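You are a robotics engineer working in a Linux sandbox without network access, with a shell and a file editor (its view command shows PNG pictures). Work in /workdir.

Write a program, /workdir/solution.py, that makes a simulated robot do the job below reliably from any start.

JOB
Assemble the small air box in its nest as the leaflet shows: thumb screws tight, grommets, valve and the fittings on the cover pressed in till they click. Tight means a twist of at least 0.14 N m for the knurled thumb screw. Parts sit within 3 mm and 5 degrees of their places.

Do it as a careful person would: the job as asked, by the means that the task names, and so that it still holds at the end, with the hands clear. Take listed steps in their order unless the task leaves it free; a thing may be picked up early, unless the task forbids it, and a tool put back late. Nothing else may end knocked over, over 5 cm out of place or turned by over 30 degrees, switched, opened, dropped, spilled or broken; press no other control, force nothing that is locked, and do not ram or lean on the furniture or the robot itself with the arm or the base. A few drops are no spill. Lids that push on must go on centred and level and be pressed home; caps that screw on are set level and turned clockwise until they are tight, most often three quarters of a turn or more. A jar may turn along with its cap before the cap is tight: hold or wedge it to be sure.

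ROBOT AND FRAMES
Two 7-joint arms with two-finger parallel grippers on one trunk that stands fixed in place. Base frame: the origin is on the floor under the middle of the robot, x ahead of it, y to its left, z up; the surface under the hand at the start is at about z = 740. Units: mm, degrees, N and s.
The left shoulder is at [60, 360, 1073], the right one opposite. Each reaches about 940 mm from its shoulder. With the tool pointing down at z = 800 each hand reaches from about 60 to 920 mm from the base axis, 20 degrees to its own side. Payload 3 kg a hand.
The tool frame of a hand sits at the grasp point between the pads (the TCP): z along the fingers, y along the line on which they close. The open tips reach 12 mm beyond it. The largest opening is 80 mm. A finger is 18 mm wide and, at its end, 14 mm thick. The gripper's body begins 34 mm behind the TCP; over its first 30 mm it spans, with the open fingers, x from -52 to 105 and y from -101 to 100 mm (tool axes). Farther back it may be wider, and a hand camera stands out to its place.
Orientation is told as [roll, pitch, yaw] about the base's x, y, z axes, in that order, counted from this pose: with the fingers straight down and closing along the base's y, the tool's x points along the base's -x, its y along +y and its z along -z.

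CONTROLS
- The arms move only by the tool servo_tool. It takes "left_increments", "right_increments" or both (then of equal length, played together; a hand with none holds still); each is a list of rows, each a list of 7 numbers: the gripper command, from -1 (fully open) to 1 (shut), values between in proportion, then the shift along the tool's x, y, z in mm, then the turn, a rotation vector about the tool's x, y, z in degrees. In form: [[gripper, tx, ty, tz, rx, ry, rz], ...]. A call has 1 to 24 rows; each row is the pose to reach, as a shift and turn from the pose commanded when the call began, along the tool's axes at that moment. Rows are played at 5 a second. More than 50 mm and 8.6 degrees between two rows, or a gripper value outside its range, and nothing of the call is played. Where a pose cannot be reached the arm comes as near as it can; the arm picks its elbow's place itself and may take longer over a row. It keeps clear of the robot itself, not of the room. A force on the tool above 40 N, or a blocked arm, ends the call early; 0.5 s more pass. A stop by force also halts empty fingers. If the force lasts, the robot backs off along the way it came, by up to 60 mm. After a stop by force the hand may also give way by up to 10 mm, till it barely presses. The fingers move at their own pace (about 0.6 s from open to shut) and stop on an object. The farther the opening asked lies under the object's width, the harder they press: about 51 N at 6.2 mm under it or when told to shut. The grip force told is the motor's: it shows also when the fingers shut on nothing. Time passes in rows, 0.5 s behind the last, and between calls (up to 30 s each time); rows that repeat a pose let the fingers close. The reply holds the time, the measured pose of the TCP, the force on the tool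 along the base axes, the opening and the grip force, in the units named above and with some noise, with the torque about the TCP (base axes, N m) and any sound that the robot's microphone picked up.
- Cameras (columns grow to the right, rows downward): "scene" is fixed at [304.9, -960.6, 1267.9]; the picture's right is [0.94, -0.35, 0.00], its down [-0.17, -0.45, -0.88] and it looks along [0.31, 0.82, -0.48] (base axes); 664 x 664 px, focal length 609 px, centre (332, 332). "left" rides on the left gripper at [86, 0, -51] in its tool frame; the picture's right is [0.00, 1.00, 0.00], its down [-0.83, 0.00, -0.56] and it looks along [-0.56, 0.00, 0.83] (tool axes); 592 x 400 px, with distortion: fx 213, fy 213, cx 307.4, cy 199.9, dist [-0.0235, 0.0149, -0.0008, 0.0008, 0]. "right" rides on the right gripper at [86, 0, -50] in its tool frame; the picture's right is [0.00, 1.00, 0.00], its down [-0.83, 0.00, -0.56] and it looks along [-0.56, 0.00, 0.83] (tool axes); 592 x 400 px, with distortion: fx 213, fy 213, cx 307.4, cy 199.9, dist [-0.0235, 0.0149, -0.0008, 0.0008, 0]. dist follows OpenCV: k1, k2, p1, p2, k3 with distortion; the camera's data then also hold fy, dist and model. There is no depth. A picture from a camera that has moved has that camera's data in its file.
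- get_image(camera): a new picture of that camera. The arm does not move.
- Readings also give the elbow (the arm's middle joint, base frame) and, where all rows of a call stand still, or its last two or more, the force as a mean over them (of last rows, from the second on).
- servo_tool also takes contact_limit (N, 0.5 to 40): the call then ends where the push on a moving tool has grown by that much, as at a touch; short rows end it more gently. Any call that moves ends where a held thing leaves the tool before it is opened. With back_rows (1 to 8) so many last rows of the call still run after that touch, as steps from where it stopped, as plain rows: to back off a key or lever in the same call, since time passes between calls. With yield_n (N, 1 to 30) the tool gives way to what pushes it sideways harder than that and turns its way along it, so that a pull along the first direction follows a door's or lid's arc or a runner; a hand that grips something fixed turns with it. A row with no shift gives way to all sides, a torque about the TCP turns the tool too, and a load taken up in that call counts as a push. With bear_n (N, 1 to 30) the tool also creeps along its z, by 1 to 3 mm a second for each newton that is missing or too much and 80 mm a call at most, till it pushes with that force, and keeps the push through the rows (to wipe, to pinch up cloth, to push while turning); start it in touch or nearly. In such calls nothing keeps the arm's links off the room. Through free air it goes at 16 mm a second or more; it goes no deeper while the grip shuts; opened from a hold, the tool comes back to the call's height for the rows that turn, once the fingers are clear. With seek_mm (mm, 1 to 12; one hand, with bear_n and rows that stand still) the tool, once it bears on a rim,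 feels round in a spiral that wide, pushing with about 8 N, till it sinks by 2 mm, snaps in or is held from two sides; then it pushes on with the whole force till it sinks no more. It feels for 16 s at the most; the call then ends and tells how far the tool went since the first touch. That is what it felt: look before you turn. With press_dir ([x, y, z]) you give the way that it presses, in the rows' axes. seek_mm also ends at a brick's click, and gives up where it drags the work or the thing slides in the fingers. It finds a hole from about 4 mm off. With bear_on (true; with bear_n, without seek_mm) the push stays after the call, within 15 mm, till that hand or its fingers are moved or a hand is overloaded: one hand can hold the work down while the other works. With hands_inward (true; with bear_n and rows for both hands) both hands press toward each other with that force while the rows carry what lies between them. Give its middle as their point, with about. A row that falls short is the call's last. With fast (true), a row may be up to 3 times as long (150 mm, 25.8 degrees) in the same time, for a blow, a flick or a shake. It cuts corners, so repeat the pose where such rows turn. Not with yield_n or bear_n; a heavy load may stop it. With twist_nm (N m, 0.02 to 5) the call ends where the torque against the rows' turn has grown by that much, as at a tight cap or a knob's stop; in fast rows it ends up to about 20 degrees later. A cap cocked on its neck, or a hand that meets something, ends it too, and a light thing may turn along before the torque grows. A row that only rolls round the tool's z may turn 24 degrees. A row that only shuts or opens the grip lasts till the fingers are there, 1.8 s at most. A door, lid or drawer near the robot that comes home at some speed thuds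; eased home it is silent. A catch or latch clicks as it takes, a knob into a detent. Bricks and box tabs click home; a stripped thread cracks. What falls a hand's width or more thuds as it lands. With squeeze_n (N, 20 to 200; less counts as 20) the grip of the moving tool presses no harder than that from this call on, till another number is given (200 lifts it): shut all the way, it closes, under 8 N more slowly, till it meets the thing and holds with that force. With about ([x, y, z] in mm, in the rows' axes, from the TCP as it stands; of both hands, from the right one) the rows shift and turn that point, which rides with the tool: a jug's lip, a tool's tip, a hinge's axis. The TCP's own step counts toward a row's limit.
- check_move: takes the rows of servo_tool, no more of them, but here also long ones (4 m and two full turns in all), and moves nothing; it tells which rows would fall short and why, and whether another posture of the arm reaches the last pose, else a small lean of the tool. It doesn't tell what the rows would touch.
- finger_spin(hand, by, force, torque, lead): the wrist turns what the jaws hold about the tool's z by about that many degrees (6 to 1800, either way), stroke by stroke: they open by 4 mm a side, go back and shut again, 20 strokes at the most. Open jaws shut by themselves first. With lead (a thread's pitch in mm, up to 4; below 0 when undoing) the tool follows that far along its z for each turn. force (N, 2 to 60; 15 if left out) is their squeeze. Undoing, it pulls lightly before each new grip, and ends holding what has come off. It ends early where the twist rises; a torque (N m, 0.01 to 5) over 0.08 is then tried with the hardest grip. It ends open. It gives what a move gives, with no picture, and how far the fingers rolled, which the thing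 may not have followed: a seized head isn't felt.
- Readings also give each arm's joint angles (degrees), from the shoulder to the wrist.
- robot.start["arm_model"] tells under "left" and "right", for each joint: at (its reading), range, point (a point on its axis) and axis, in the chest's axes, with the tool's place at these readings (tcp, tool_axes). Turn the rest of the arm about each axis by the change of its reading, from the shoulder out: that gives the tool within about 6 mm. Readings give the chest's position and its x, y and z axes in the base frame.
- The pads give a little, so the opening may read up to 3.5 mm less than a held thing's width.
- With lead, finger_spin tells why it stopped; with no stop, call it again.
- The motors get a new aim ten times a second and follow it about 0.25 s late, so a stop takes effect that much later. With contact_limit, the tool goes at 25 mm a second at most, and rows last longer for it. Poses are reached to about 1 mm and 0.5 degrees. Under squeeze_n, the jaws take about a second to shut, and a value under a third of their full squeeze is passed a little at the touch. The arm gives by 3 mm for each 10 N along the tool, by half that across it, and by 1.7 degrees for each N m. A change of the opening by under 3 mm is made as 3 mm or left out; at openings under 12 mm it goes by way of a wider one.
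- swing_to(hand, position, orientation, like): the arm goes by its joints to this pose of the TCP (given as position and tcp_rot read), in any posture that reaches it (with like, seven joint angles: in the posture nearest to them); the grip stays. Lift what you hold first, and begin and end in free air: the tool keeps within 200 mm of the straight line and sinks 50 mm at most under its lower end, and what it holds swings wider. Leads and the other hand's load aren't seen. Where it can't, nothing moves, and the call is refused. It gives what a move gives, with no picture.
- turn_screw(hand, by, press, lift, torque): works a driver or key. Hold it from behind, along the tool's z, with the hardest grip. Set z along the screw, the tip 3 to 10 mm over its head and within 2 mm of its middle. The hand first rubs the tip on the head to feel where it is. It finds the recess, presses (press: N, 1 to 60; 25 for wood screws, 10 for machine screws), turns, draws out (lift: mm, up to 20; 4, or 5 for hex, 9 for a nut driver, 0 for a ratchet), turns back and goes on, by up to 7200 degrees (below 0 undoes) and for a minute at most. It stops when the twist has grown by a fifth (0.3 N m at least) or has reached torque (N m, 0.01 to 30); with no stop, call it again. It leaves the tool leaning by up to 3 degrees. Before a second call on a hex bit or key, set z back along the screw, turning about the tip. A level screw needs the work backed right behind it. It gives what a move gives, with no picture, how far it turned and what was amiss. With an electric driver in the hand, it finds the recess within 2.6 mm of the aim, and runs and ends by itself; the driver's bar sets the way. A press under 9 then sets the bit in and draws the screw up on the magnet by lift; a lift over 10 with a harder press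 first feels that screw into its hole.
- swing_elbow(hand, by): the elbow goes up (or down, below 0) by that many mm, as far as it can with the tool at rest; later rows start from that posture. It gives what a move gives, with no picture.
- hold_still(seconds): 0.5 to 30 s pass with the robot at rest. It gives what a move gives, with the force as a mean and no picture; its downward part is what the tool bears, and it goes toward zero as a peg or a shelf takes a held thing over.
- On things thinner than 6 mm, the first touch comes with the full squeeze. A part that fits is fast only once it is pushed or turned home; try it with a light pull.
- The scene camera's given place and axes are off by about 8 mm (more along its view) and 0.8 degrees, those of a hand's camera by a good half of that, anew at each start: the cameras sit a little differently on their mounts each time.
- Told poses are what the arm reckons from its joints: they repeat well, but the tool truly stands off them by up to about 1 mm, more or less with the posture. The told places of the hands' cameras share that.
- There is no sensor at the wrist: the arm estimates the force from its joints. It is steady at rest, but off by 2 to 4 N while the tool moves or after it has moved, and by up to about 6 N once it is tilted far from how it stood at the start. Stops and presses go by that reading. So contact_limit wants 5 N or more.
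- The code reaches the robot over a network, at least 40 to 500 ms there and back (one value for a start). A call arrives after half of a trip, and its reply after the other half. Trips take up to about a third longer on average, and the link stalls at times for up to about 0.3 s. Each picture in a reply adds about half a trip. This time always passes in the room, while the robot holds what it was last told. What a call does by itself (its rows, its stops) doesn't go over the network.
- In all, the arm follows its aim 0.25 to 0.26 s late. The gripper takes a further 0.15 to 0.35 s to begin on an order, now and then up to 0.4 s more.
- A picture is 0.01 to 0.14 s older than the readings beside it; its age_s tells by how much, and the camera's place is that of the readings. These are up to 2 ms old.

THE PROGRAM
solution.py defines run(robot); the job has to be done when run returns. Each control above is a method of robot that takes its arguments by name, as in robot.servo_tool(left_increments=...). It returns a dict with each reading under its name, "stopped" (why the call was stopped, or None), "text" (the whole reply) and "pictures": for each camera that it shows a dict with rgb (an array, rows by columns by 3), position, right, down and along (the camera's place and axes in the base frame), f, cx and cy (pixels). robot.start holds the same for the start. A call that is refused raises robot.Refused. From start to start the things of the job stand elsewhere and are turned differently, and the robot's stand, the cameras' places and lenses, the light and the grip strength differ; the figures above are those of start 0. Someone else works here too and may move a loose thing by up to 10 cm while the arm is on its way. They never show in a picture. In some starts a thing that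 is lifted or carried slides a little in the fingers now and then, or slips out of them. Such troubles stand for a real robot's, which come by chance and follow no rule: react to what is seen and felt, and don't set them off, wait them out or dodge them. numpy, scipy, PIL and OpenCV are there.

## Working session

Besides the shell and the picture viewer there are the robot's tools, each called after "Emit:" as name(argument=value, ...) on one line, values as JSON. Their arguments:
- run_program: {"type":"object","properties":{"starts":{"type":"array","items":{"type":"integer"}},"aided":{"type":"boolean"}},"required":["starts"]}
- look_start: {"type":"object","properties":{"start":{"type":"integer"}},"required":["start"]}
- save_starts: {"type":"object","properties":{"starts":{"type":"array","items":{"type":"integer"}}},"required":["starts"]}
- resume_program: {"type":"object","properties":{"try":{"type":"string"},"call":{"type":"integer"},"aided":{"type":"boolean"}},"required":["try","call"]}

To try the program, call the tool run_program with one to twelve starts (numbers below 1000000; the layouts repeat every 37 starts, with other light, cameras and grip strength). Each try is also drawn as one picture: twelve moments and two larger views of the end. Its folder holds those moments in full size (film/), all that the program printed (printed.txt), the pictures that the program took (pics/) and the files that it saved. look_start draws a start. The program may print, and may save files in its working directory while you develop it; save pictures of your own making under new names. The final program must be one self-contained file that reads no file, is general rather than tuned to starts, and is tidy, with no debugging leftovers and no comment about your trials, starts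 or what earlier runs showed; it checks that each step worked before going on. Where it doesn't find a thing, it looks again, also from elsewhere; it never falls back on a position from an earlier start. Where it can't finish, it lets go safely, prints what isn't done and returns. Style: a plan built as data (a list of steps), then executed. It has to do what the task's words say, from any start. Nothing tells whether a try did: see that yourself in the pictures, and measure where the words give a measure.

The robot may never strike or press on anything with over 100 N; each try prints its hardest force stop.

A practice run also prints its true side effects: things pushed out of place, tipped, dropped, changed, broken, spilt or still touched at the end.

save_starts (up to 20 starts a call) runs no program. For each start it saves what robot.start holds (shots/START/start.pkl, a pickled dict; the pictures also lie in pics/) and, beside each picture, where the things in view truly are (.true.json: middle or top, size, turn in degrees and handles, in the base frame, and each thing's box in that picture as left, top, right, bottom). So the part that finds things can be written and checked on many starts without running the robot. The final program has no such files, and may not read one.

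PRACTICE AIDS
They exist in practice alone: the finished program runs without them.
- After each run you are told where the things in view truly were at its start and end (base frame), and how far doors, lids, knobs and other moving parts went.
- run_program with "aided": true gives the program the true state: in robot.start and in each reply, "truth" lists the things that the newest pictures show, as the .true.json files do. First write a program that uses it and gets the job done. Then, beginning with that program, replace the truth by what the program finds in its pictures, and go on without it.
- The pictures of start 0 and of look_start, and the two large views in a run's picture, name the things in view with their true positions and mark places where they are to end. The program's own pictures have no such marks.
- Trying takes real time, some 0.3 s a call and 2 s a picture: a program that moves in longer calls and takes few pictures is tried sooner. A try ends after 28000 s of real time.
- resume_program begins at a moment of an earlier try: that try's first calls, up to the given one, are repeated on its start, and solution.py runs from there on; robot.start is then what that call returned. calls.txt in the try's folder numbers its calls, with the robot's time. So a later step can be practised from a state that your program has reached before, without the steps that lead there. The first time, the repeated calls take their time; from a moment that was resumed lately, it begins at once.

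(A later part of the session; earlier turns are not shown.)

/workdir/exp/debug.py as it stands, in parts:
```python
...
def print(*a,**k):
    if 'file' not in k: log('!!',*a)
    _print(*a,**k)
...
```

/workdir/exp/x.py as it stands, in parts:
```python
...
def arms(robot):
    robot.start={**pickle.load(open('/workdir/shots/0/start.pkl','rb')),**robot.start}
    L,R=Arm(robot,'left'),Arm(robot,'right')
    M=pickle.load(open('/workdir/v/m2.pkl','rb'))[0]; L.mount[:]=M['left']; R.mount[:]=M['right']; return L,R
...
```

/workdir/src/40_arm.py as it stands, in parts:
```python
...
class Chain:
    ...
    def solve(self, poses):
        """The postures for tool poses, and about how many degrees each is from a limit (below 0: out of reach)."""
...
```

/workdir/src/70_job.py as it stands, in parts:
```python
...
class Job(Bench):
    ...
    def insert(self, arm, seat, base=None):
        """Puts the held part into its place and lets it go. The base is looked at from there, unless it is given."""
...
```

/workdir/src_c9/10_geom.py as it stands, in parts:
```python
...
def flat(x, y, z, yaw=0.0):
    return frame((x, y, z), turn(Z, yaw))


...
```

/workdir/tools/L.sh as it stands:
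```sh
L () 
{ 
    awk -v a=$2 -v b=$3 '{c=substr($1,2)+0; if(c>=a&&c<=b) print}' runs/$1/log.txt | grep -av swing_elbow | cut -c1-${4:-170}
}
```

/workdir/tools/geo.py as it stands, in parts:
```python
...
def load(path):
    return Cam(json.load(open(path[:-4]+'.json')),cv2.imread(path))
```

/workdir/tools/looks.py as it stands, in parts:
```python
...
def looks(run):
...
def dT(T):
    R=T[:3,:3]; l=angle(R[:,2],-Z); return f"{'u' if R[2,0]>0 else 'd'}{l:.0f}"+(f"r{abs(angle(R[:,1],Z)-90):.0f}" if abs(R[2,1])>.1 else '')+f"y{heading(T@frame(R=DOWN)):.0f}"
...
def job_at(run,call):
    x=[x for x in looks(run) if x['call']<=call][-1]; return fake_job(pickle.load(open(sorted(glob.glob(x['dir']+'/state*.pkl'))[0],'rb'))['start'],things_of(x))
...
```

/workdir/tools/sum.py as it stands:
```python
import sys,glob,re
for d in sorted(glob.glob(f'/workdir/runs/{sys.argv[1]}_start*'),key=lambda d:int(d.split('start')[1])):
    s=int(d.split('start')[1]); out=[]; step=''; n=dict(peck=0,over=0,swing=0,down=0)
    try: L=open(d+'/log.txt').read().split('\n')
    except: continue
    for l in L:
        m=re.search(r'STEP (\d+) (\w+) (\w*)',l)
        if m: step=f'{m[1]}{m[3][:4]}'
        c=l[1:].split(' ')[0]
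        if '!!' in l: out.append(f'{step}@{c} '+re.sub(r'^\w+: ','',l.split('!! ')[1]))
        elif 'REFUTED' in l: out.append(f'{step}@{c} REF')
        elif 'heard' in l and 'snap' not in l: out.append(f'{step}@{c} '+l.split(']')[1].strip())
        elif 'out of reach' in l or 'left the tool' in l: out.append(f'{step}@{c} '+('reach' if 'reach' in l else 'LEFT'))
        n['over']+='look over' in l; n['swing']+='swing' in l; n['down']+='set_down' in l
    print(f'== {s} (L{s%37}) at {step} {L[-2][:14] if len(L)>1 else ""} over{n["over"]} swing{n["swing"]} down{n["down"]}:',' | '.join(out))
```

```bash
cd /workdir; for r in 037_start105 038_start105 039_start105 040_start105 041_start0; do echo "=== $r"; sed -n '/^def run(robot)/,$p' runs/$r/solution.py | tail -n +1 | awk '/^def run\(robot\)/{n++} {a[n]=a[n] $0 "\n"} END{printf "%s", a[n]}' | cut -c1-220 | head -40; cat runs/$r/out.txt | cut -c1-170 | head -36; done
```

```text
=== 037_start105
def run(robot):
    L,R=begin(robot,'032_start105'); R.asked=0
    top=R.pose
    p=seis(robot,'start'); out(list(p), p['text'][:300])
    for z in (852,850,849,848,847,846,845,844.5):
        R.feel(raised(top,z-top[2,3])); show(R,f'feel {z}')
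        seis(robot)
    R.read(robot.hold_still(seconds=2)); show(R,'still'); seis(robot)
    R.jaws(35); show(R,'open'); seis(robot)
    R.read(robot.hold_still(seconds=2)); show(R,'still'); seis(robot)
    start co610,-50,832t0y-90 bu644,-169,771t0y0 bu576,-168,771t0y-10 bu576,67,771t0y97 gr576,-168,766t0y37 gr576,68,766t0y-157 gr644,-169,766t0y-22 sc688,-121,837t2y-60
['stopped', 'text', 'taken', 'truth', 'pictures'] taken
feel 852 t1796.4 [689.6, -123.7, 852.1] F [-4.4, 1.9, 2.7] w 20.7 40.9  
     co610,-50,832t0y-90 bu644,-169,771t0y0 bu576,-168,771t0y-10 bu576,67,771t0y97 gr576,-169,766t0y37 gr576,67,766t0y-157 gr644,-169,766t0y-22 sc688,-121,835t2y-60
feel 850 t1798.5 [690.0, -124.6, 849.8] F [-3.6, 1.2, 1.9] w 20.7 41.1  
     co611,-51,832t0y-90 bu644,-169,771t0y0 bu576,-168,771t0y-10 bu576,67,771t0y97 gr576,-169,766t0y37 gr576,67,766t0y-157 gr644,-169,766t0y-22 sc688,-122,832t2y-60
feel 849 t1800.2 [689.5, -123.8, 848.9] F [-4.4, 1.1, 1.1] w 20.7 40.4  
     co611,-51,832t0y-90 bu644,-169,771t0y0 bu576,-168,771t0y-10 bu576,67,771t0y97 gr576,-169,766t0y37 gr576,67,766t0y-157 gr644,-169,766t0y-22 sc688,-121,831t2y-60
feel 848 t1802.1 [689.7, -123.7, 847.9] F [-5.3, 1.8, 2.1] w 20.7 41.8  
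     co611,-51,832t0y-90 bu644,-169,771t0y0 bu576,-168,771t0y-10 bu576,67,771t0y97 gr576,-169,766t0y37 gr576,67,766t0y-157 gr644,-169,766t0y-22 sc688,-121,830t2y-60
feel 847 t1804.1 [690.5, -123.7, 846.4] F [-5.4, 1.2, 2.3] w 20.7 40.7  
     co611,-51,832t0y-90 bu644,-169,771t0y0 bu576,-168,771t0y-10 bu576,67,771t0y97 gr576,-169,766t0y37 gr576,67,766t0y-157 gr644,-169,766t0y-22 sc688,-121,829t2y-60
feel 846 t1806.0 [689.5, -124.0, 846.4] F [-4.6, 0.8, 1.5] w 20.7 40.9  
     co611,-51,832t0y-90 bu644,-169,771t0y0 bu576,-168,771t0y-10 bu576,67,771t0y97 gr576,-169,766t0y37 gr576,67,766t0y-157 gr644,-169,766t0y-22 sc687,-121,829t2y-60
feel 845 t1807.7 [689.5, -124.2, 844.8] F [-4.6, 0.8, 1.5] w 20.7 41.3  
     co611,-51,832t0y-90 bu644,-169,771t0y0 bu576,-168,771t0y-10 bu576,67,771t0y97 gr576,-169,766t0y37 gr576,67,766t0y-157 gr644,-169,766t0y-22 sc687,-121,827t2y-60
feel 844.5 t1809.5 [690.3, -123.7, 844.5] F [-4.3, 1.4, 2.5] w 20.7 40.6  
     co611,-51,832t0y-90 bu644,-169,771t0y0 bu576,-168,771t0y-10 bu576,67,771t0y97 gr576,-169,766t0y37 gr576,67,766t0y-157 gr644,-169,766t0y-22 sc688,-121,827t2y-60
still t1813.0 [690.3, -123.7, 844.6] F [-4.4, 1.3, 2.5] w 20.7 41.2  
     co611,-51,832t0y-90 bu644,-169,771t0y0 bu576,-168,771t0y-10 bu576,67,771t0y97 gr576,-169,766t0y37 gr576,67,766t0y-157 gr644,-169,766t0y-22 sc688,-121,827t2y-60
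open t1814.8 [690.4, -123.7, 844.6] F [-4.4, 1.4, 3.0] w 34.8 0.0  
     co611,-51,832t0y-90 bu644,-169,771t0y0 bu577,-169,771t0y-11 bu576,67,771t0y97 gr576,-169,766t0y37 gr576,67,766t0y-157 gr644,-169,766t0y-22 sc687,-121,824t0y-57
still t1818.2 [690.4, -123.7, 844.6] F [-4.4, 1.1, 2.9] w 34.8 0.0  
     co611,-51,832t0y-90 bu644,-169,771t0y0 bu577,-169,771t0y-11 bu576,67,771t0y97 gr576,-169,766t0y37 gr576,67,766t0y-157 gr644,-169,766t0y-22 sc687,-121,824t0y-57
=== 038_start105
def run(robot):
    L,R=begin(robot,'032_start105'); R.asked=0
    top=R.pose
    R.feel(raised(top,844.8-top[2,3])); show(R,'feel'); 
    R.read(robot.hold_still(seconds=1)); show(R,'still'); seis(robot)
    R.jaws(35); show(R,'open'); R.read(robot.hold_still(seconds=1)); show(R,'still'); p=seis(robot)
    R.move(raised(R.pose,60))
    c=np.array([s['centre'] for s in things(p,'screw') if s['centre'][2]>800][0])
    head=frame(c+(0,0,22.5),turn(Z,-30)@DOWN)
    R.follow(R.chain.sweep(R.pose,raised(head,60)),32); R.settle(raised(head,15)); R.feel(head); show(R,'head')
    rng=np.random.default_rng(0)
    for k in range(12):
        R.read(robot.finger_spin(hand='right',by=-400,force=15,lead=-0.8)); show(R,'unspin'); out(R.reply.get('fingers rolled')); seis(robot)
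        if R.opening>25: R.jaws(0,squeeze_n=40)
        R.asked=0
        z=R.pose[2,3]; R.play(between(R.pose,raised(R.pose,8),2),contact_limit=10); show(R,'lift'); p=seis(robot)
        s=[s['centre'] for s in things(p,'screw') if s['centre'][2]>800][0]
        h=(3,2,1,4.5)[k%4]; d=np.r_[rng.uniform(-.7,.7,2),0]
        goal=shifted(raised(R.pose,824+h-s[2]),d)
        R.settle(shifted(R.pose,d)); R.feel(goal); show(R,f'== feel h{h} {d}'); R.read(robot.hold_still(seconds=1)); R.reply.get('heard') and show(R,'still'); seis(robot)
        R.jaws(32); show(R,'open'); R.read(robot.hold_still(seconds=1)); R.reply.get('heard') and show(R,'still'); seis(robot)
        R.move(head)
feel t1796.3 [689.4, -124.2, 844.7] F [-5.2, 2.3, 3.1] w 20.7 40.9  
still t1798.2 [689.4, -124.3, 844.8] F [-4.9, 2.2, 3.3] w 20.7 40.8  
     co611,-51,832t0y-90 bu644,-169,771t0y0 bu576,-168,771t0y-10 bu576,67,771t0y97 gr576,-169,766t0y37 gr576,67,766t0y-157 gr644,-169,766t0y-22 sc687,-121,827t2y-60 ho610
open t1800.2 [689.4, -124.3, 844.8] F [-4.9, 2.2, 3.7] w 34.8 0.1  
still t1802.1 [689.4, -124.3, 844.8] F [-5.1, 2.1, 3.6] w 34.8 0.2  
     co611,-51,832t0y-90 bu644,-169,771t0y0 bu576,-168,771t0y-10 bu576,67,771t0y97 gr576,-169,766t0y37 gr576,67,766t0y-157 gr644,-169,766t0y-22 sc687,-121,824t0y-59 ho610
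head t1817.8 [686.0, -120.2, 846.0] F [-0.3, 1.9, 0.0] w 31.7 0.0  
unspin t1860.1 [685.6, -118.8, 848.0] F [-0.7, 0.9, 0.8] w 33.8 0.1  
-400.0
     co610,-51,832t0y-90 bu644,-169,771t0y0 bu576,-168,771t0y-10 bu576,67,771t0y97 gr576,-168,766t0y37 gr576,68,766t0y-157 gr644,-168,766t0y-22 sc687,-120,824t0y57 ho610,
lift t1863.7 [685.3, -119.0, 856.4] F [-0.6, 2.5, -0.9] w 20.5 41.0  
     co610,-51,832t0y-90 bu644,-169,771t0y0 bu576,-168,771t0y-10 bu576,67,771t0y97 gr576,-168,766t0y37 gr576,68,766t0y-157 gr644,-168,766t0y-22 sc687,-120,832t0y57 ho610,
== feel h3 [ 0.2 -0.3  0. ] t1869.6 [685.1, -119.1, 851.5] F [-0.6, 1.4, 0.6] w 20.3 40.7  
     co610,-51,832t0y-90 bu644,-169,771t0y0 bu576,-168,771t0y-10 bu576,67,771t0y97 gr576,-168,766t0y37 gr576,68,766t0y-157 gr644,-168,766t0y-22 sc687,-120,828t0y57 ho610,
open t1873.3 [685.1, -119.1, 851.6] F [-0.7, 1.0, 1.0] w 32.5 0.0  
     co610,-51,832t0y-90 bu644,-169,771t0y0 bu576,-168,771t0y-10 bu576,67,771t0y97 gr576,-168,766t0y37 gr576,68,766t0y-157 gr644,-168,766t0y-22 sc687,-120,824t0y57 ho610,
=== 039_start105
def run(robot):
    L,R=begin(robot,'032_start105'); R.asked=0
    show(R,'start'); out(robot.start['text'][:900])
    seis(robot); seis(robot)
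    R.read(robot.hold_still(seconds=2)); show(R,'still'); seis(robot)
    R.jaws(35); show(R,'open'); seis(robot); R.read(robot.hold_still(seconds=1)); show(R,'still'); p=seis(robot)
start t1796.3 [690.7, -123.9, 844.5] F [-5.2, 1.6, 2.1] w 20.7 41.3  
t: 1796.3
left_position: [360.0, 470.2, 1009.8]
left_tcp_rot: [0.1, -0.2, 0.0]
left_force: [-1.1, 0.0, 1.6]
left_ft_torque: [-0.06, -0.12, -0.01]
left_gripper_width: 80.0
left_finger_force: 0.1
left_joint angles: [20.2, -48.4, -41.3, 161.6, -33.7, 62.9, 6.7]
left_elbow: [-104.0, 478.0, 1328.9]
right_position: [690.7, -123.9, 844.5]
right_tcp_rot: [0.6, -64.7, 119.2]
right_force: [-5.2, 1.6, 2.1]
right_ft_torque: [0.05, -0.42, -0.19]
right_gripper_width: 20.7
right_finger_force: 41.3
right_joint angles: [-21.6, 66.9, 42.1, 74.5, 20.5, 76.9, -120.9]
right_elbow: [373.0, -425.0, 1141.0]
right joints allow a turn about the tool's z of: [250.0, -110.0]
chest position: [0.1, 0.1, 1073.2]
chest axes: [[1.0, 0.0, 0.0], [0.0, 1.0, 0.0], [0.0, 0.0, 1.0]]
     co611,-51,832t0y-90 bu644,-169,771t0y0 bu576,-168,771t0y-10 bu576,67,771t0y97 gr576,-169,766t0y37 gr576,67,766t0y-157 gr644,-169,766t0y-22 sc688,-121,827t2y-60 ho610
     co611,-51,832t0y-90 bu644,-169,771t0y0 bu576,-168,771t0y-10 bu576,67,771t0y97 gr576,-169,766t0y37 gr576,67,766t0y-157 gr644,-169,766t0y-22 sc688,-121,827t2y-60 ho610
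still t1800.2 [690.8, -124.0, 844.6] F [-5.1, 1.7, 2.2] w 20.7 41.8  
     co611,-51,832t0y-90 bu644,-169,771t0y0 bu576,-168,771t0y-10 bu576,67,771t0y97 gr576,-169,766t0y37 gr576,67,766t0y-157 gr644,-169,766t0y-22 sc688,-121,827t2y-60 ho610
open t1802.0 [690.8, -124.0, 844.6] F [-5.0, 1.4, 2.7] w 34.8 0.1  
     co610,-50,832t0y-90 bu643,-169,771t4y-23 bu576,-168,772t3y149 bu576,68,771t2y-48 gr575,-168,766t0y36 gr577,68,766t0y-157 gr643,-168,766t0y-22 sc687,-121,824t0y-44 ho
still t1804.3 [690.7, -123.9, 844.6] F [-5.2, 1.7, 2.6] w 34.8 0.1  
     co610,-51,832t0y-90 bu644,-169,771t0y-17 bu577,-169,771t0y170 bu579,68,782t20y-42 gr576,-169,766t0y37 gr576,67,766t0y-157 gr644,-169,766t0y-22 sc687,-121,824t0y-43 h
=== 040_start105
def run(robot):
    L,R=begin(robot,'032_start105'); R.asked=0
    S=Seis(robot); rng=np.random.default_rng(0)
    R.settle(shifted(R.pose,(-.7,0,0)))
    ref=R.pose
    R.jaws(30); R.read(robot.hold_still(seconds=2)); out('first',S())
    low=raised(ref,-3)
    for k in range(30):
        R.settle(low); R.jaws(0,squeeze_n=40); g=S(); a=R.pose
        R.play(between(a,raised(a,3.5),1.2)+[raised(a,3.5)],contact_limit=12); tr=R.trouble[:40]; u=S()
        r=(0,.5,1,1.5,2)[k%5]; d=r*turn(Z,rng.uniform(0,360))@X
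        R.settle(shifted(raised(a,3.5),d)); m=S(); off=(R.pose-a)[:3,3]
        R.jaws(30); h=R.reply.get('heard'); R.read(robot.hold_still(seconds=2))
        out(k,'grip',g.split(']')[0],'lift',u.split(']')[0],tr,'| off',off,m,'| drop',S(),h or '',R.reply.get('heard') or '')
first [0 1 0] sc 687,-121,824t0 co 611,-51,832t0 ho 610,-51,775t0
0 grip [0 0 0 lift [8 -1 1  | off [-0.2  0.1  3.4] [0 -1 0] sc 687,-120,827t1 co 610,-51,832t0 ho 610,-50,775t0 | drop [4 -1 0] sc 687,-121,824t0 co 610,-51,832t0 ho 610,
1 grip [64 -1 65 lift [0 -1 0  | off [-0.7  0.7  3.9] [0 -1 0] sc 687,-119,828t1 co 611,-49,832t0 ho 610,-50,775t0 | drop [0 -1 0] sc 687,-119,824t0 co 611,-49,832t0 ho 6
2 grip [0 -1 0 lift [0 -1 0  | off [0.7 0.3 3.5] [0 -1 0] sc 688,-119,827t0 co 611,-49,832t0 ho 610,-50,775t0 | drop [0 -1 0] sc 688,-119,824t0 co 611,-49,832t0 ho 610,-5
3 grip [0 -1 0 lift [0 -1 0  | off [1.4 0.  3.4] [0 -1 0] sc 689,-119,827t0 co 611,-49,832t0 ho 610,-50,775t0 | drop [-1 -1 48] sc 688,-121,824t2 co 611,-52,832t0 ho 610,
4 grip [-1 -1 0 lift [-1 -1 0  | off [-0.1 -2.2  3.3] [-1 -1 0] sc 688,-123,827t1 co 611,-52,832t0 ho 610,-51,775t0 | drop [-1 -1 36] sc 687,-120,824t0 co 609,-49,832t0 h
5 grip [-1 -1 0 lift [-1 -1 0  | off [ 0.3 -1.   4.2] [-1 -1 0] sc 687,-120,828t1 co 610,-49,832t0 ho 610,-50,775t0 | drop [-1 -1 0] sc 688,-120,824t0 co 610,-49,832t0 ho
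6 grip [-1 -1 0 lift [-1 -1 0  | off [ 0.  -0.5  3.4] [-1 -1 0] sc 688,-120,827t0 co 610,-49,832t0 ho 610,-50,775t0 | drop [-1 -1 0] sc 688,-120,824t0 co 610,-50,832t0 ho
7 grip [-1 -1 0 lift [-1 -1 0  | off [-0.9 -1.1  3.8] [-1 -1 0] sc 687,-121,828t0 co 611,-50,832t0 ho 610,-50,775t0 | drop [-1 -1 0] sc 687,-120,824t0 co 611,-50,832t0 ho
8 grip [-1 -1 0 lift [-1 -1 0  | off [-1.3 -0.3  3.4] [-1 -1 0] sc 686,-120,827t0 co 610,-50,832t0 ho 610,-50,775t0 | drop [-1 -1 0] sc 687,-120,824t0 co 610,-50,832t0 ho
9 grip [-1 -1 0 lift [-1 -1 0  | off [ 1.3 -0.3  4.3] [-1 -1 0] sc 688,-120,828t0 co 612,-51,832t0 ho 610,-50,775t0 | drop [-1 -1 2] sc 686,-120,824t0 co 611,-49,832t0 ho
10 grip [-1 -1 1 lift [-1 -1 0  | off [0.8 0.7 3.7] [-1 -1 0] sc 689,-119,828t1 co 611,-49,832t0 ho 610,-50,775t0 | drop [-1 -1 1] sc 687,-120,824t0 co 611,-49,832t0 ho 6
11 grip [-1 -1 0 lift [-1 -1 0  | off [ 0.  -0.7  3.9] [-1 -1 0] sc 687,-120,828t0 co 611,-49,832t0 ho 610,-50,775t0 | drop [-1 -1 0] sc 687,-120,824t0 co 611,-49,832t0 h
12 grip [-1 -1 0 lift [-1 -1 0  | off [ 0.4 -0.9  4.4] [-1 -1 0] sc 687,-121,828t0 co 611,-49,832t0 ho 610,-50,775t0 | drop [-1 -1 0] sc 687,-120,824t0 co 611,-49,832t0 h
13 grip [-1 -1 1 lift [-1 -1 0  | off [ 1.  -0.3  4. ] [-1 -1 0] sc 689,-120,828t1 co 612,-50,832t0 ho 610,-50,775t0 | drop [-1 -1 1] sc 686,-120,824t0 co 610,-49,832t0 h
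14 grip [-1 -1 0 lift [-1 -1 0  | off [ 0.  -2.5  3.1] [-1 -1 0] sc 687,-122,827t2 co 611,-50,832t0 ho 610,-50,775t0 | drop [-1 -1 52] sc 687,-119,824t0 co 610,-48,832t0 
15 grip [-1 -1 0 lift [-1 -1 0  | off [ 0.5 -0.3  3.4] [-1 -1 0] sc 688,-119,827t0 co 610,-49,832t0 ho 610,-50,775t0 | drop [-1 -1 0] sc 687,-119,824t0 co 610,-49,832t0 h
16 grip [-1 -1 0 lift [-1 -1 0  | off [ 1.2 -0.5  3.3] [-1 -1 0] sc 689,-120,827t1 co 611,-49,832t0 ho 610,-50,775t0 | drop [-1 -1 0] sc 686,-120,824t0 co 610,-49,832t0 h
17 grip [-1 -1 0 lift [-1 -1 0  | off [-1.  -0.3  3.5] [-1 -1 0] sc 686,-120,827t1 co 610,-49,832t0 ho 610,-50,775t0 | drop [-1 -1 0] sc 686,-120,824t0 co 610,-49,832t0 h
18 grip [-1 -1 0 lift [-1 -1 0  | off [-1.1  1.8  3.6] [-1 -1 0] sc 686,-117,828t1 co 610,-48,832t0 ho 610,-50,775t0 | drop [-1 -1 0] sc 687,-120,824t0 co 611,-50,832t0 h
19 grip [-1 -1 0 lift [-1 -1 0  | off [-1.5  0.4  2.6] [-1 -1 0] sc 686,-119,827t1 co 609,-49,832t0 ho 610,-50,775t0 | drop [-1 -1 5] sc 691,-122,824t10 co 611,-50,832t0 
20 grip [-1 -1 0 lift [-1 -1 0  | off [-0.5  0.   3.1] [-1 -1 0] sc 689,-122,827t9 co 610,-51,832t0 ho 610,-50,775t0 | drop [-1 -1 0] sc 687,-120,824t0 co 610,-51,832t0 h
21 grip [-1 -1 0 lift [-1 -1 1  | off [-0.4  0.6  3.7] [-1 -1 0] sc 687,-119,828t0 co 610,-50,832t0 ho 610,-50,775t0 | drop [-1 -1 0] sc 687,-120,824t0 co 610,-51,832t0 h
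22 grip [-1 -1 1 lift [-1 -1 0  | off [-0.9 -0.8  2.8] [-1 -1 0] sc 687,-121,827t1 co 609,-51,832t0 ho 610,-50,775t0 | drop [-1 -1 1] sc 687,-120,824t0 co 610,-50,832t0 h
23 grip [-1 -1 0 lift [-1 -1 0  | off [-0.8 -1.1  2.9] [-1 -1 0] sc 687,-121,827t1 co 609,-51,832t0 ho 610,-50,775t0 | drop [-1 -1 0] sc 687,-120,824t0 co 609,-51,832t0 h
24 grip [-1 -1 0 lift [-1 -1 0  | off [-1.6 -1.5  3.4] [-1 -1 0] sc 686,-121,827t0 co 609,-51,832t0 ho 610,-50,775t0 | drop [-1 -1 1] sc 687,-120,824t0 co 610,-51,832t0 h
25 grip [-1 -1 0 lift [-1 -1 0  | off [-0.3  0.   3.5] [-1 -1 0] sc 687,-120,827t0 co 610,-50,832t0 ho 610,-50,775t0 | drop [-1 -1 0] sc 687,-120,824t0 co 610,-50,832t0 h
26 grip [-1 -1 0 lift [-1 -1 0  | off [0.1 0.  3.3] [-1 -1 0] sc 688,-120,827t1 co 610,-50,832t0 ho 610,-50,775t0 | drop [-1 -1 0] sc 688,-120,824t0 co 610,-50,832t0 ho 6
27 grip [-1 -1 0 lift [-1 -1 0  | off [ 1.1 -0.4  3.8] [-1 -1 0] sc 688,-120,828t0 co 610,-50,832t0 ho 610,-50,775t0 | drop [-1 -1 0] sc 687,-120,824t0 co 610,-50,832t0 h
28 grip [-1 -1 0 lift [-1 -1 0  | off [-1.1 -0.9  3.9] [-1 -1 0] sc 687,-121,828t0 co 611,-51,832t0 ho 610,-50,775t0 | drop [-1 -1 11] sc 688,-120,824t0 co 610,-51,832t0 
29 grip [-1 -1 0 lift [-1 -1 0  | off [-1.4 -0.8  4.3] [-1 -1 0] sc 686,-121,828t0 co 610,-51,832t0 ho 610,-50,775t0 | drop [-1 -1 0] sc 687,-121,824t0 co 610,-51,832t0 h
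=== 041_start0
def run(robot):
    np.set_printoptions(precision=1)
    R=Arm(robot,'right'); R.move(frame((640,-120,900),DOWN)); 
    def go(rows,tag,**k):
        R.read(robot.servo_tool(right_increments=[[-1,*r,0,0,0] for r in rows],**k)); C[:]+=DOWN@np.array(rows[-1],float)
        return f"{R.told[0,3]-C[0]:.1f},{R.told[1,3]-C[1]:.1f},{R.told[2,3]-C[2]:.1f}"
    C=R.told[:3,3].copy()
    out('still1',*[go([(0,0,0)],'') for _ in range(6)])
    out('still4',*[go([(0,0,0)]*4,'') for _ in range(4)])
    out('z1',*[go([(0,0,1)]*2,'') for _ in range(10)])
    out('z-1',*[go([(0,0,-1)]*2,'') for _ in range(10)])
    out('z.3',*[go([(0,0,.3)]*2,'') for _ in range(10)])
    out('z8',*[go([(0,0,s*z) for z in (2,4,6,8,8)],'') for s in (1,-1)*6])
    out('z8 cl',*[go([(0,0,s*z) for z in (2,4,6,8,8)],'',contact_limit=6) for s in (1,-1)*6])
    out('z8 long',*[go([(0,0,s*z) for z in (2,4,6,8,8,8,8,8,8)],'') for s in (1,-1)*6])
    out('z8 nohold',*[go([(0,0,s*z) for z in (2,4,6,8)],'') for s in (1,-1)*6])
    out('x.5',*[go([(.5,0,0)]*2,'') for _ in range(8)])
    out('y.5',*[go([(0,.5,0)]*2,'') for _ in range(8)])
    out('x.2',*[go([(-.2,0,0)]*2,'') for _ in range(8)])
    out('z30',*[go([(0,0,s*z) for z in (15,30,30)],'') for s in (1,-1)*5])
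    for s in (1,-1,1,-1): out('z8+still',go([(0,0,s*z) for z in (2,4,6,8,8)],''),*[go([(0,0,0)],'') for _ in range(3)])
    for s in (1,-1,1,-1): out('z8+out&back',go([(0,0,s*z) for z in (2,4,6,8,8)],''),*[go([(0,0,1),(0,0,0),(0,0,0)],'') for _ in range(3)])
still1 0.1,0.0,0.3 0.1,0.0,0.3 0.1,0.0,0.3 0.1,0.0,0.3 0.1,0.0,0.3 0.1,0.0,0.3
still4 0.1,0.0,0.3 0.1,0.0,0.3 0.1,0.0,0.3 0.1,0.0,0.3
z1 0.3,-0.2,0.2 0.4,-0.2,0.3 0.4,0.0,0.0 0.4,-0.3,0.1 0.3,0.1,0.2 0.3,0.0,0.1 0.3,-0.2,0.3 0.2,-0.3,0.1 0.4,-0.1,0.2 0.4,-0.3,0.0
z-1 0.3,-0.1,0.0 0.3,-0.3,0.2 0.2,-0.3,0.2 0.5,-0.4,0.2 0.5,-0.3,0.0 0.4,-0.2,0.3 0.4,-0.3,0.2 0.3,-0.4,0.4 0.4,-0.2,0.2 0.5,-0.3,0.2
z.3 0.5,-0.3,0.5 -0.1,0.5,0.2 0.0,0.4,0.7 0.1,0.3,-0.2 0.1,0.3,0.2 0.1,0.3,0.5 0.2,0.2,-0.1 0.3,0.2,0.2 0.3,0.2,0.5 0.2,0.4,-0.4
z8 0.1,0.2,-0.1 0.1,0.3,-0.0 0.1,0.1,-0.2 0.0,0.2,0.1 0.0,0.1,-0.2 0.0,-0.1,0.3 0.2,0.8,0.1 0.1,0.6,0.4 -0.2,0.6,0.2 0.2,0.4,0.1 0.2,0.3,-0.0 0.2,0.4,0.5
z8 cl 0.0,0.3,-0.2 0.4,0.1,0.4 0.2,-0.1,0.3 0.2,0.1,0.3 0.2,-0.1,0.1 0.3,0.0,-0.1 0.5,-0.1,0.2 0.4,-0.4,-0.4 0.5,0.3,0.1 0.5,0.0,0.3 0.1,0.1,0.1 0.2,0.0,0.1
z8 long 0.0,-0.1,0.1 0.0,-0.1,-0.0 0.1,0.3,0.1 0.0,0.1,0.2 -0.1,0.2,0.5 0.0,0.2,-0.0 0.1,0.0,0.2 0.1,0.0,-0.1 -0.1,0.2,0.2 0.0,0.2,0.1 -0.1,0.2,0.2 0.0,0.3,0.1
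z8 nohold 0.0,0.2,-0.3 0.1,0.0,0.3 -0.2,0.1,-0.0 0.1,0.0,-0.1 -0.2,0.4,-0.2 0.0,-0.1,-0.0 -0.1,0.2,0.1 -0.2,0.0,0.3 -0.4,0.0,-0.1 -0.1,-0.1,0.3 -0.1,0.2,-0.1 0.1,0.1,0.4
x.5 0.5,0.1,0.1 0.1,0.4,0.3 0.6,0.3,0.2 -0.1,0.7,0.3 0.5,0.7,0.3 0.3,0.3,-0.0 0.7,0.3,-0.1 0.2,0.8,0.1
y.5 0.2,0.3,0.1 0.2,-0.3,0.1 0.8,0.1,0.1 -0.3,0.0,-0.1 0.0,0.6,-0.1 0.0,0.0,-0.1 0.3,0.5,-0.1 0.3,-0.1,-0.1
x.2 0.1,0.0,-0.1 -0.1,-0.1,-0.1 -0.3,-0.1,-0.1 -0.5,-0.1,-0.1 0.1,0.5,0.3 -0.1,0.4,0.3 -0.3,0.4,0.2 -0.5,0.4,0.2
z30 -0.4,0.7,-0.0 -0.3,0.2,-0.3 -0.2,0.5,0.1 -0.2,0.4,0.4 -0.0,0.5,0.3 -0.4,0.5,0.6 -0.0,0.7,-0.3 0.2,0.7,0.3 0.2,0.3,0.1 -0.3,0.4,0.3
z8+still -0.0,0.8,0.3 -0.0,0.8,0.5 -0.0,0.8,0.4 -0.0,0.8,0.4
z8+still 0.1,0.7,-0.1 0.1,0.7,-0.2 0.1,0.7,-0.2 0.1,0.7,-0.2
z8+still -0.1,0.8,0.5 -0.0,0.8,0.7 -0.0,0.7,0.6 -0.0,0.7,0.6
z8+still 0.2,0.6,-0.1 0.2,0.6,-0.3 0.2,0.6,-0.2 0.2,0.6,-0.2
z8+out&back -0.1,0.7,-0.1 -0.0,0.8,-0.3 -0.0,0.7,-0.3 -0.0,0.7,-0.3
z8+out&back -0.2,0.6,-0.1 -0.3,0.6,-0.3 -0.3,0.6,-0.3 -0.3,0.6,-0.3
z8+out&back 0.2,0.6,-0.0 0.3,0.5,-0.0 0.2,0.5,-0.0 0.3,0.6,-0.1
z8+out&back 0.2,0.4,-0.1 0.2,0.4,-0.3 0.2,0.4,-0.3 0.2,0.4,-0.3
```

```bash
cd /workdir; . tools/L.sh; L 042_start117 95 200 150 | grep -av 'feel -\?0\.[0-9] z7[89]' | head -70; echo; L 042_start124 300 368 150 | grep -a -v 'sighted' | tail -32
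```

```text
[100 123s]   stock(44 views): cover[ 511.5 -269.3  768.8] t0 s0.69 grid[745.7 419.4 744.5] t0 s0.57 filter[427.6 308.8 758. ] t0 s0.71 cap[ 690.2 -388
[100 123s] leaflet [(array([  0.5, 237.3,   0. ]), np.float64(0.82))] mounts (array([-0.3,  4.3, -6.7]), array([0.3, 0.1, 0.2]), array([-0.6, -0.3, -0
[101 142s] STEP 1 fit_part grommet try 1 cpu 22
[108 153s]   measured grommet[702.   74.1 759.3] t0 s0.79 local [-23.8 142.2  19.3] moved 0.2 0 (was s0.79)
[108 153s]   way L w22/36 d0y15-u0y-90 t0 (0.3/0.3)
[116 164s]     feel 0.5 z774.4 xy[0.7 0.5] 
[118 166s]     grip True w16.1/21.6 gf4.7
[120 167s]     load [-0.  -0.  -0.1] [ 0.1 -4.1  0. ] s0.48 w16.1 gf5.0
[120 167s]   insert
[123 172s]     load [0.  0.1 0.7] [0.1 2.1 0. ] s0.43 w16.1 gf4.3
[123 172s]     sighted housing [0.  0.1 0.2] -0.0 s0.62 n1
[127 176s]     load [-0.  -0.   0.2] [0.2 0.1 0. ] s0.42 w16.1 gf5.0
[127 176s]     sighted housing [ 0.1 -0.1  0.1] -0.0 s0.61 n1
[136 186s]     load [2.4 0.1 1.2] [ 0.2 17.6 -0. ] s0.24 w19.8 gf23.1
[136 186s]   SLID
[138 187s]     load [-2.8 -0.2 -1.1] [ -0.2 -18.1   0. ] s0.42 w20.0 gf24.0
[138 187s]     sighted housing [ 0.2 -0.5  0.1] 0.2 s0.61 n1
[144 194s]     load [2.4 0.2 1.1] [-0.1 18.8  0. ] s0.24 w20.0 gf23.0
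[144 194s]   SLID
[146 196s]     load [-2.7 -0.1 -0.9] [ -0.1 -19.    0. ] s0.40 w20.0 gf23.8
[146 196s]     sighted housing [ 0.3 -0.5  0.3] 0.2 s0.62 n1
[154 205s]     feel 4.9 z789.1 xy[ 0.2 -0. ] touch
[160 211s]     load [-2.4 -0.5 -1.4] [ -0.4 -10.2  -0. ] s0.21 w20.0 gf23.5
[160 211s]   SLID
[161 212s] !! fit_part: the grommet does not go in
[163 213s]     load [-0.   0.5  2.8] [0.2 6.6 0. ] s0.66 w20.0 gf24.2
[163 213s]   set_down
[169 228s]     feel 0.2 z765.2 xy[-0.1  0.1] 
[171 230s]   released at [ 149.7 -240.1   -1.8] tilt 0.2
[172 231s] STEP 1 fit_part grommet try 2 cpu 29
[180 246s]   measured grommet[767.9 234.4 749. ] t0 s0.65 local [-184.   208.2    9. ] moved 0.5 0 (was s0.73)
[180 246s]   way L w22/36 d7y-30-d7y-90 t0 (0.1/0.1)
[187 258s]     feel 0.5 z760.0 xy[ 0.7 -0.5] 
[188 258s]      stopped: stopped in row 1 (left hand): the held thing left the tool; the commanded pose is now the measured one
[189 260s]     grip True w14.8/21.6 gf7.7
[191 262s]     load [ 0.2 -0.3  0.8] [ 0.3  1.6 -0. ] s0.50 w14.8 gf7.7
[191 262s]   insert
[195 267s]     load [-0.1  0.2 -0.3] [ 0.2 -1.5 -0. ] s0.55 w14.8 gf6.8
[195 267s]     sighted housing [-0.   0.8  0. ] 0.1 s0.42 n1

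[301 443s]   released at [-117.6  -32.5   25.3] tilt 0.3
[302 444s] STEP 8 press bush try 1 cpu 35
[302 444s]   upright left d0y-90
[305 449s]     feel 3.9 z795.4 xy[ 0.3 -0.6] touch
[306 452s]     bear(30, 8) d[ 0.5  0.1 -0.1] z795.3 F[-8.   1.7 29.6]
[308 454s] STEP 9 fit_part bush try 1 cpu 35
[318 472s]   measured bush[519.  263.4 752.5] t0 s0.74 local [-163.6  -40.8   12.5] moved 0.2 0 (was s0.72)
[318 472s]   way L w13/27 d0y-60-d0y-90 t0 (0.1/0.1)
[325 485s]     feel 0.4 z767.0 xy[0.1 0.2] 
[328 488s]     grip True w13.0/13.4 gf23.1
[330 490s]     load [-0.1 -0.2 -0.1] [ 0.9 -1.4  0. ] s0.55 w13.0 gf22.7
[330 490s]   insert
[333 495s]     load [-0.2  0.1  0.1] [-0.2 -0.2  0. ] s0.67 w13.0 gf23.4
[335 498s]     feel -0.2 z805.5 xy[-0.4  0.1] 
[339 504s]     feel 0.1 z791.4 xy[ 0.1 -0.1] 
[340 504s]     load [ 1.7  0.4 -0.9] [-0.  17.4  0. ] s0.30 w13.0 gf23.3
[340 504s]   SLID
[342 505s]     load [-1.8 -0.3  1. ] [  0.2 -17.3  -0. ] s0.61 w13.0 gf23.4
[346 509s]     load [-0.2 -0.   0.1] [-0.1 -0.9 -0. ] s0.68 w13.0 gf23.2
[350 515s]     feel -0.5 z805.3 xy[0.4 0.2] 
[354 520s]     feel -0.7 z790.7 xy[ 0.2 -0.1] 
[355 520s]     load [ 1.8  0.2 -1. ] [ 0.  17.3  0. ] s0.27 w13.0 gf23.6
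[355 520s]   SLID
[357 522s]     load [-1.8 -0.1  1.1] [ -0.1 -16.4   0. ] s0.61 w13.0 gf23.4
[361 528s]     feel 0.0 z805.8 xy[-0.4  0.1] 
[365 533s]     feel 0.3 z791.7 xy[-0.1  0.5] 
[366 533s]     load [ 1.7  0.1 -1.2] [-0.1 17.8  0. ] s0.28 w12.8 gf23.2
[366 533s]   SLID
[367 535s] !! fit_part: the bush does not go in
```

```bash
cd /workdir; . tools/L.sh; L 042_start123 1880 1905 150; L 042_start113 385 430 190; python - <<'EOF'
import sys; sys.path.insert(0,'tools')
from looks import *
for run,c in (('042_start124',1122),('042_start123',1905)):
    j=job_at(run,c); d=pickle.load(open(f'runs/{run}/state{31 if "124" in run else 28}.pkl','rb'))
    x=[x for x in looks(run) if x['call']<=c][-1]; print(x['call'],x['side'],x['tool'][:3,3],dT(x['tool']))
    arm=j.arms[x['side']=='right']
    T=x['tool']; print([(a,arm.chain.solve((T@flat(0,0,0,a))[None])[1].round()) for a in range(-90,91,30)],arm.chain.rolls)
EOF
```

```text
[1882 3465s]     feel 0.6 z851.1 xy[-0.7  0.1] 
[1885 3467s]     load [ 0.2 -0.1 -0.3] [-0.3 -0.8  0.2] s0.38 w20.5 gf34.9
[1887 3470s]   released at [ 71.3 -78.   67.5] tilt 1.0
[1888 3471s] STEP 27 start_screw screw try 1 cpu 225
[1888 3471s]   upright right d0y90
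[1892 3477s]     sighted screw [-0.4 -0.2 -0.3] 0.0 s0.58 n1
[1895 3483s]     feel -0.8 z844.7 xy[-0.4  0.7] 
[1901 3491s]     grip True w20.5/21.3 gf34.3
[1902 3544s]     spin 900.0 z845.5
[1904 3546s] STEP 28 locate_base screw try 1 cpu 225
[1904 3546s] !! locate_base: the cover is not in its place
[1905 3548s] STEP 28 locate_base screw try 2 cpu 226
[1905 3548s] !! locate_base: the cover is not in its place
[385 546s] STEP 12 press bush try 1 cpu 41
[385 546s]   upright left d0y-90
[389 553s]     feel 4.0 z795.5 xy[ 0.7 -0.2] touch
[390 555s]     bear(30, 8) d[ 0.5 -0.4 -0.2] z795.3 F[-11.2   8.6  29.8]
[392 557s] STEP 13 fit_part baffle try 1 cpu 41
[402 575s]   measured baffle[ 904.2 -227.8  751. ] t0 s0.54 local [276.8 343.8  11. ] moved 0.6 0 (was s0.52)
[402 575s]   way R* w13/26 u56y-135-u56y112 t0 (3.6/4.6)
[411 598s]     feel 1.0 z770.3 xy[ 0.1 -0.1] 
[414 601s]     grip True w10.8/13.4 gf25.2
[416 603s]     load [0. 0. 0.] [0. 0. 0.] NOFIT w10.8 gf25.6
[416 603s]   set_down
[419 611s]       right hand out of reach, approached as far as the arm can row 11 (row 11: the arm would meet the other arm; short by 9.0 mm and 3.0 degrees) [45.0, 29.9, 28.1, 85.5, -33.8, 
[419 614s] !! fit_part: the right arm stopped: right hand out of reach, approached as far as the arm can
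[421 615s]     load [0. 0. 0.] [0. 0. 0.] NOFIT w11.0 gf25.6
[421 615s]   set_down
[424 618s]       right hand out of reach, approached as far as the arm can row 1 (row 1: the arm would meet the other arm; short by 39.0 mm and 2.0 degrees) [43.0, 29.6, 31.3, 83.8, -34.8, 1
[424 619s]   look over [260. 505. -72. 228.]
[427 621s]      heard thud
1112 left [637.3 170.8 870.7] d0y-60
[(-90, array([39.])), (-60, array([39.])), (-30, array([39.])), (0, array([39.])), (30, array([39.])), (60, array([39.])), (90, array([39.]))] [-119.  209.]
1892 right [482.8  29.  870. ] u0y90
[(-90, array([37.])), (-60, array([37.])), (-30, array([37.])), (0, array([37.])), (30, array([37.])), (60, array([37.])), (90, array([37.]))] [-209.  119.]
```

```bash
cd /workdir; . tools/L.sh; L 042_start119 440 562 190; python tools/sum.py 042 | grep -a '^== 119' | cut -c1-100
```

```text
[440 846s]     feel 24.6 z800.2 xy[-0.  -0.4] touch
[445 856s]     feel 1.2 z776.8 xy[1.  0.3] 
[446 856s]     load [0.  0.5 0.5] [ 0.5 -1.6 -0.6] s0.32 w11.2 gf27.4
[448 860s]   released at [-17.4   0.9  11.2] tilt 1.5
[458 877s]     sighted housing [ 0.7 -0.4  0.3] 0.2 s0.62 n3
[458 877s]   seat baffle [ 0.6 -0.1  0.4] tilt 0.4 yaw -0.07
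[459 879s] STEP 14 fit_part valve try 1 cpu 45
[473 909s]   measured valve[781.1 419.8 747.8] t90 s0.47 local [-320.5  221.5    7.8] moved 3.6 128 (was s0.36)
[473 909s]   way L w16/24 d15r15y-23-d0y120 t90 (5.2/5.2) > L w16/30 d30y120-u52y-150 t0 (1.1/2.6) > L w16/30 u8y-45-u7y-45 t0 (0.6/1.9)
[481 931s]     feel 0.7 z759.6 xy[-0.1 -0.3] 
[483 938s]     grip True w15.8/15.5 gf17.2
[485 940s]     load [ 0.3 -0.3  4.3] [ 0.  -1.4 -0.2] s0.26 w15.8 gf16.4
[485 940s]   set_down
[489 954s]     feel 0.9 z764.0 xy[-0.3  0.1] 
[491 958s]   released at [ 122.3 -244.8    6.6] tilt 90.0
[504 981s]   measured valve[319.  -27.9 747.7] t90 s0.49 local [ 127.5 -240.2    7.7] moved 2.8 2 (was s0.26)
[504 981s]   way L w16/30 d30y118-u52y-150 t0 (1.1/2.6) > R w16/30 d8y-150-d7y135 t0 (0.6/1.9)
[512 1005s]     feel 7.8 z764.2 xy[ 0.6 -0.2] touch
[512 1005s] !! fit_part: the hand met something on its way to the valve
[513 1006s] STEP 14 fit_part valve try 2 cpu 54
[529 1045s]   measured valve[319.4 -28.8 747.7] t90 s0.56 local [ 128.3 -239.9    7.7] moved 0.9 0 (was s0.49)
[529 1045s]   way L w16/30 u53y-62-d29y150 t0 (2.2/3.2) > R w16/30 d8y-150-d7y135 t0 (0.6/1.9)
[536 1067s]     feel 5.1 z763.8 xy[ 1.2 -0.3] touch
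[536 1067s] !! fit_part: the hand met something on its way to the valve
[537 1069s] STEP 14 fit_part valve try 3 cpu 59
[551 1102s]   measured valve[319.2 -28.7 747.7] t90 s0.57 local [ 128.3 -240.1    7.7] moved 0.2 1 (was s0.56)
[551 1102s]   way L w16/30 u0y-62-d0y-90 t90 (0.2/0.2) > R w16/30 d30y90-u52y0 t0 (1.2/2.7) > R w16/30 d8y-150-d7y135 t0 (0.6/1.9)
[553 1112s]       swing_to
[560 1128s]     feel 6.1 z761.3 xy[-0.1 -0.5] touch
[560 1128s] !! fit_part: the hand met something on its way to the valve
[561 1130s] STEP 14 fit_part valve try 4 cpu 64
== 119 (L8) at 14valv [712 1528s] !! over1 swing79 down1: 14valv@512 the hand met something on its w
```

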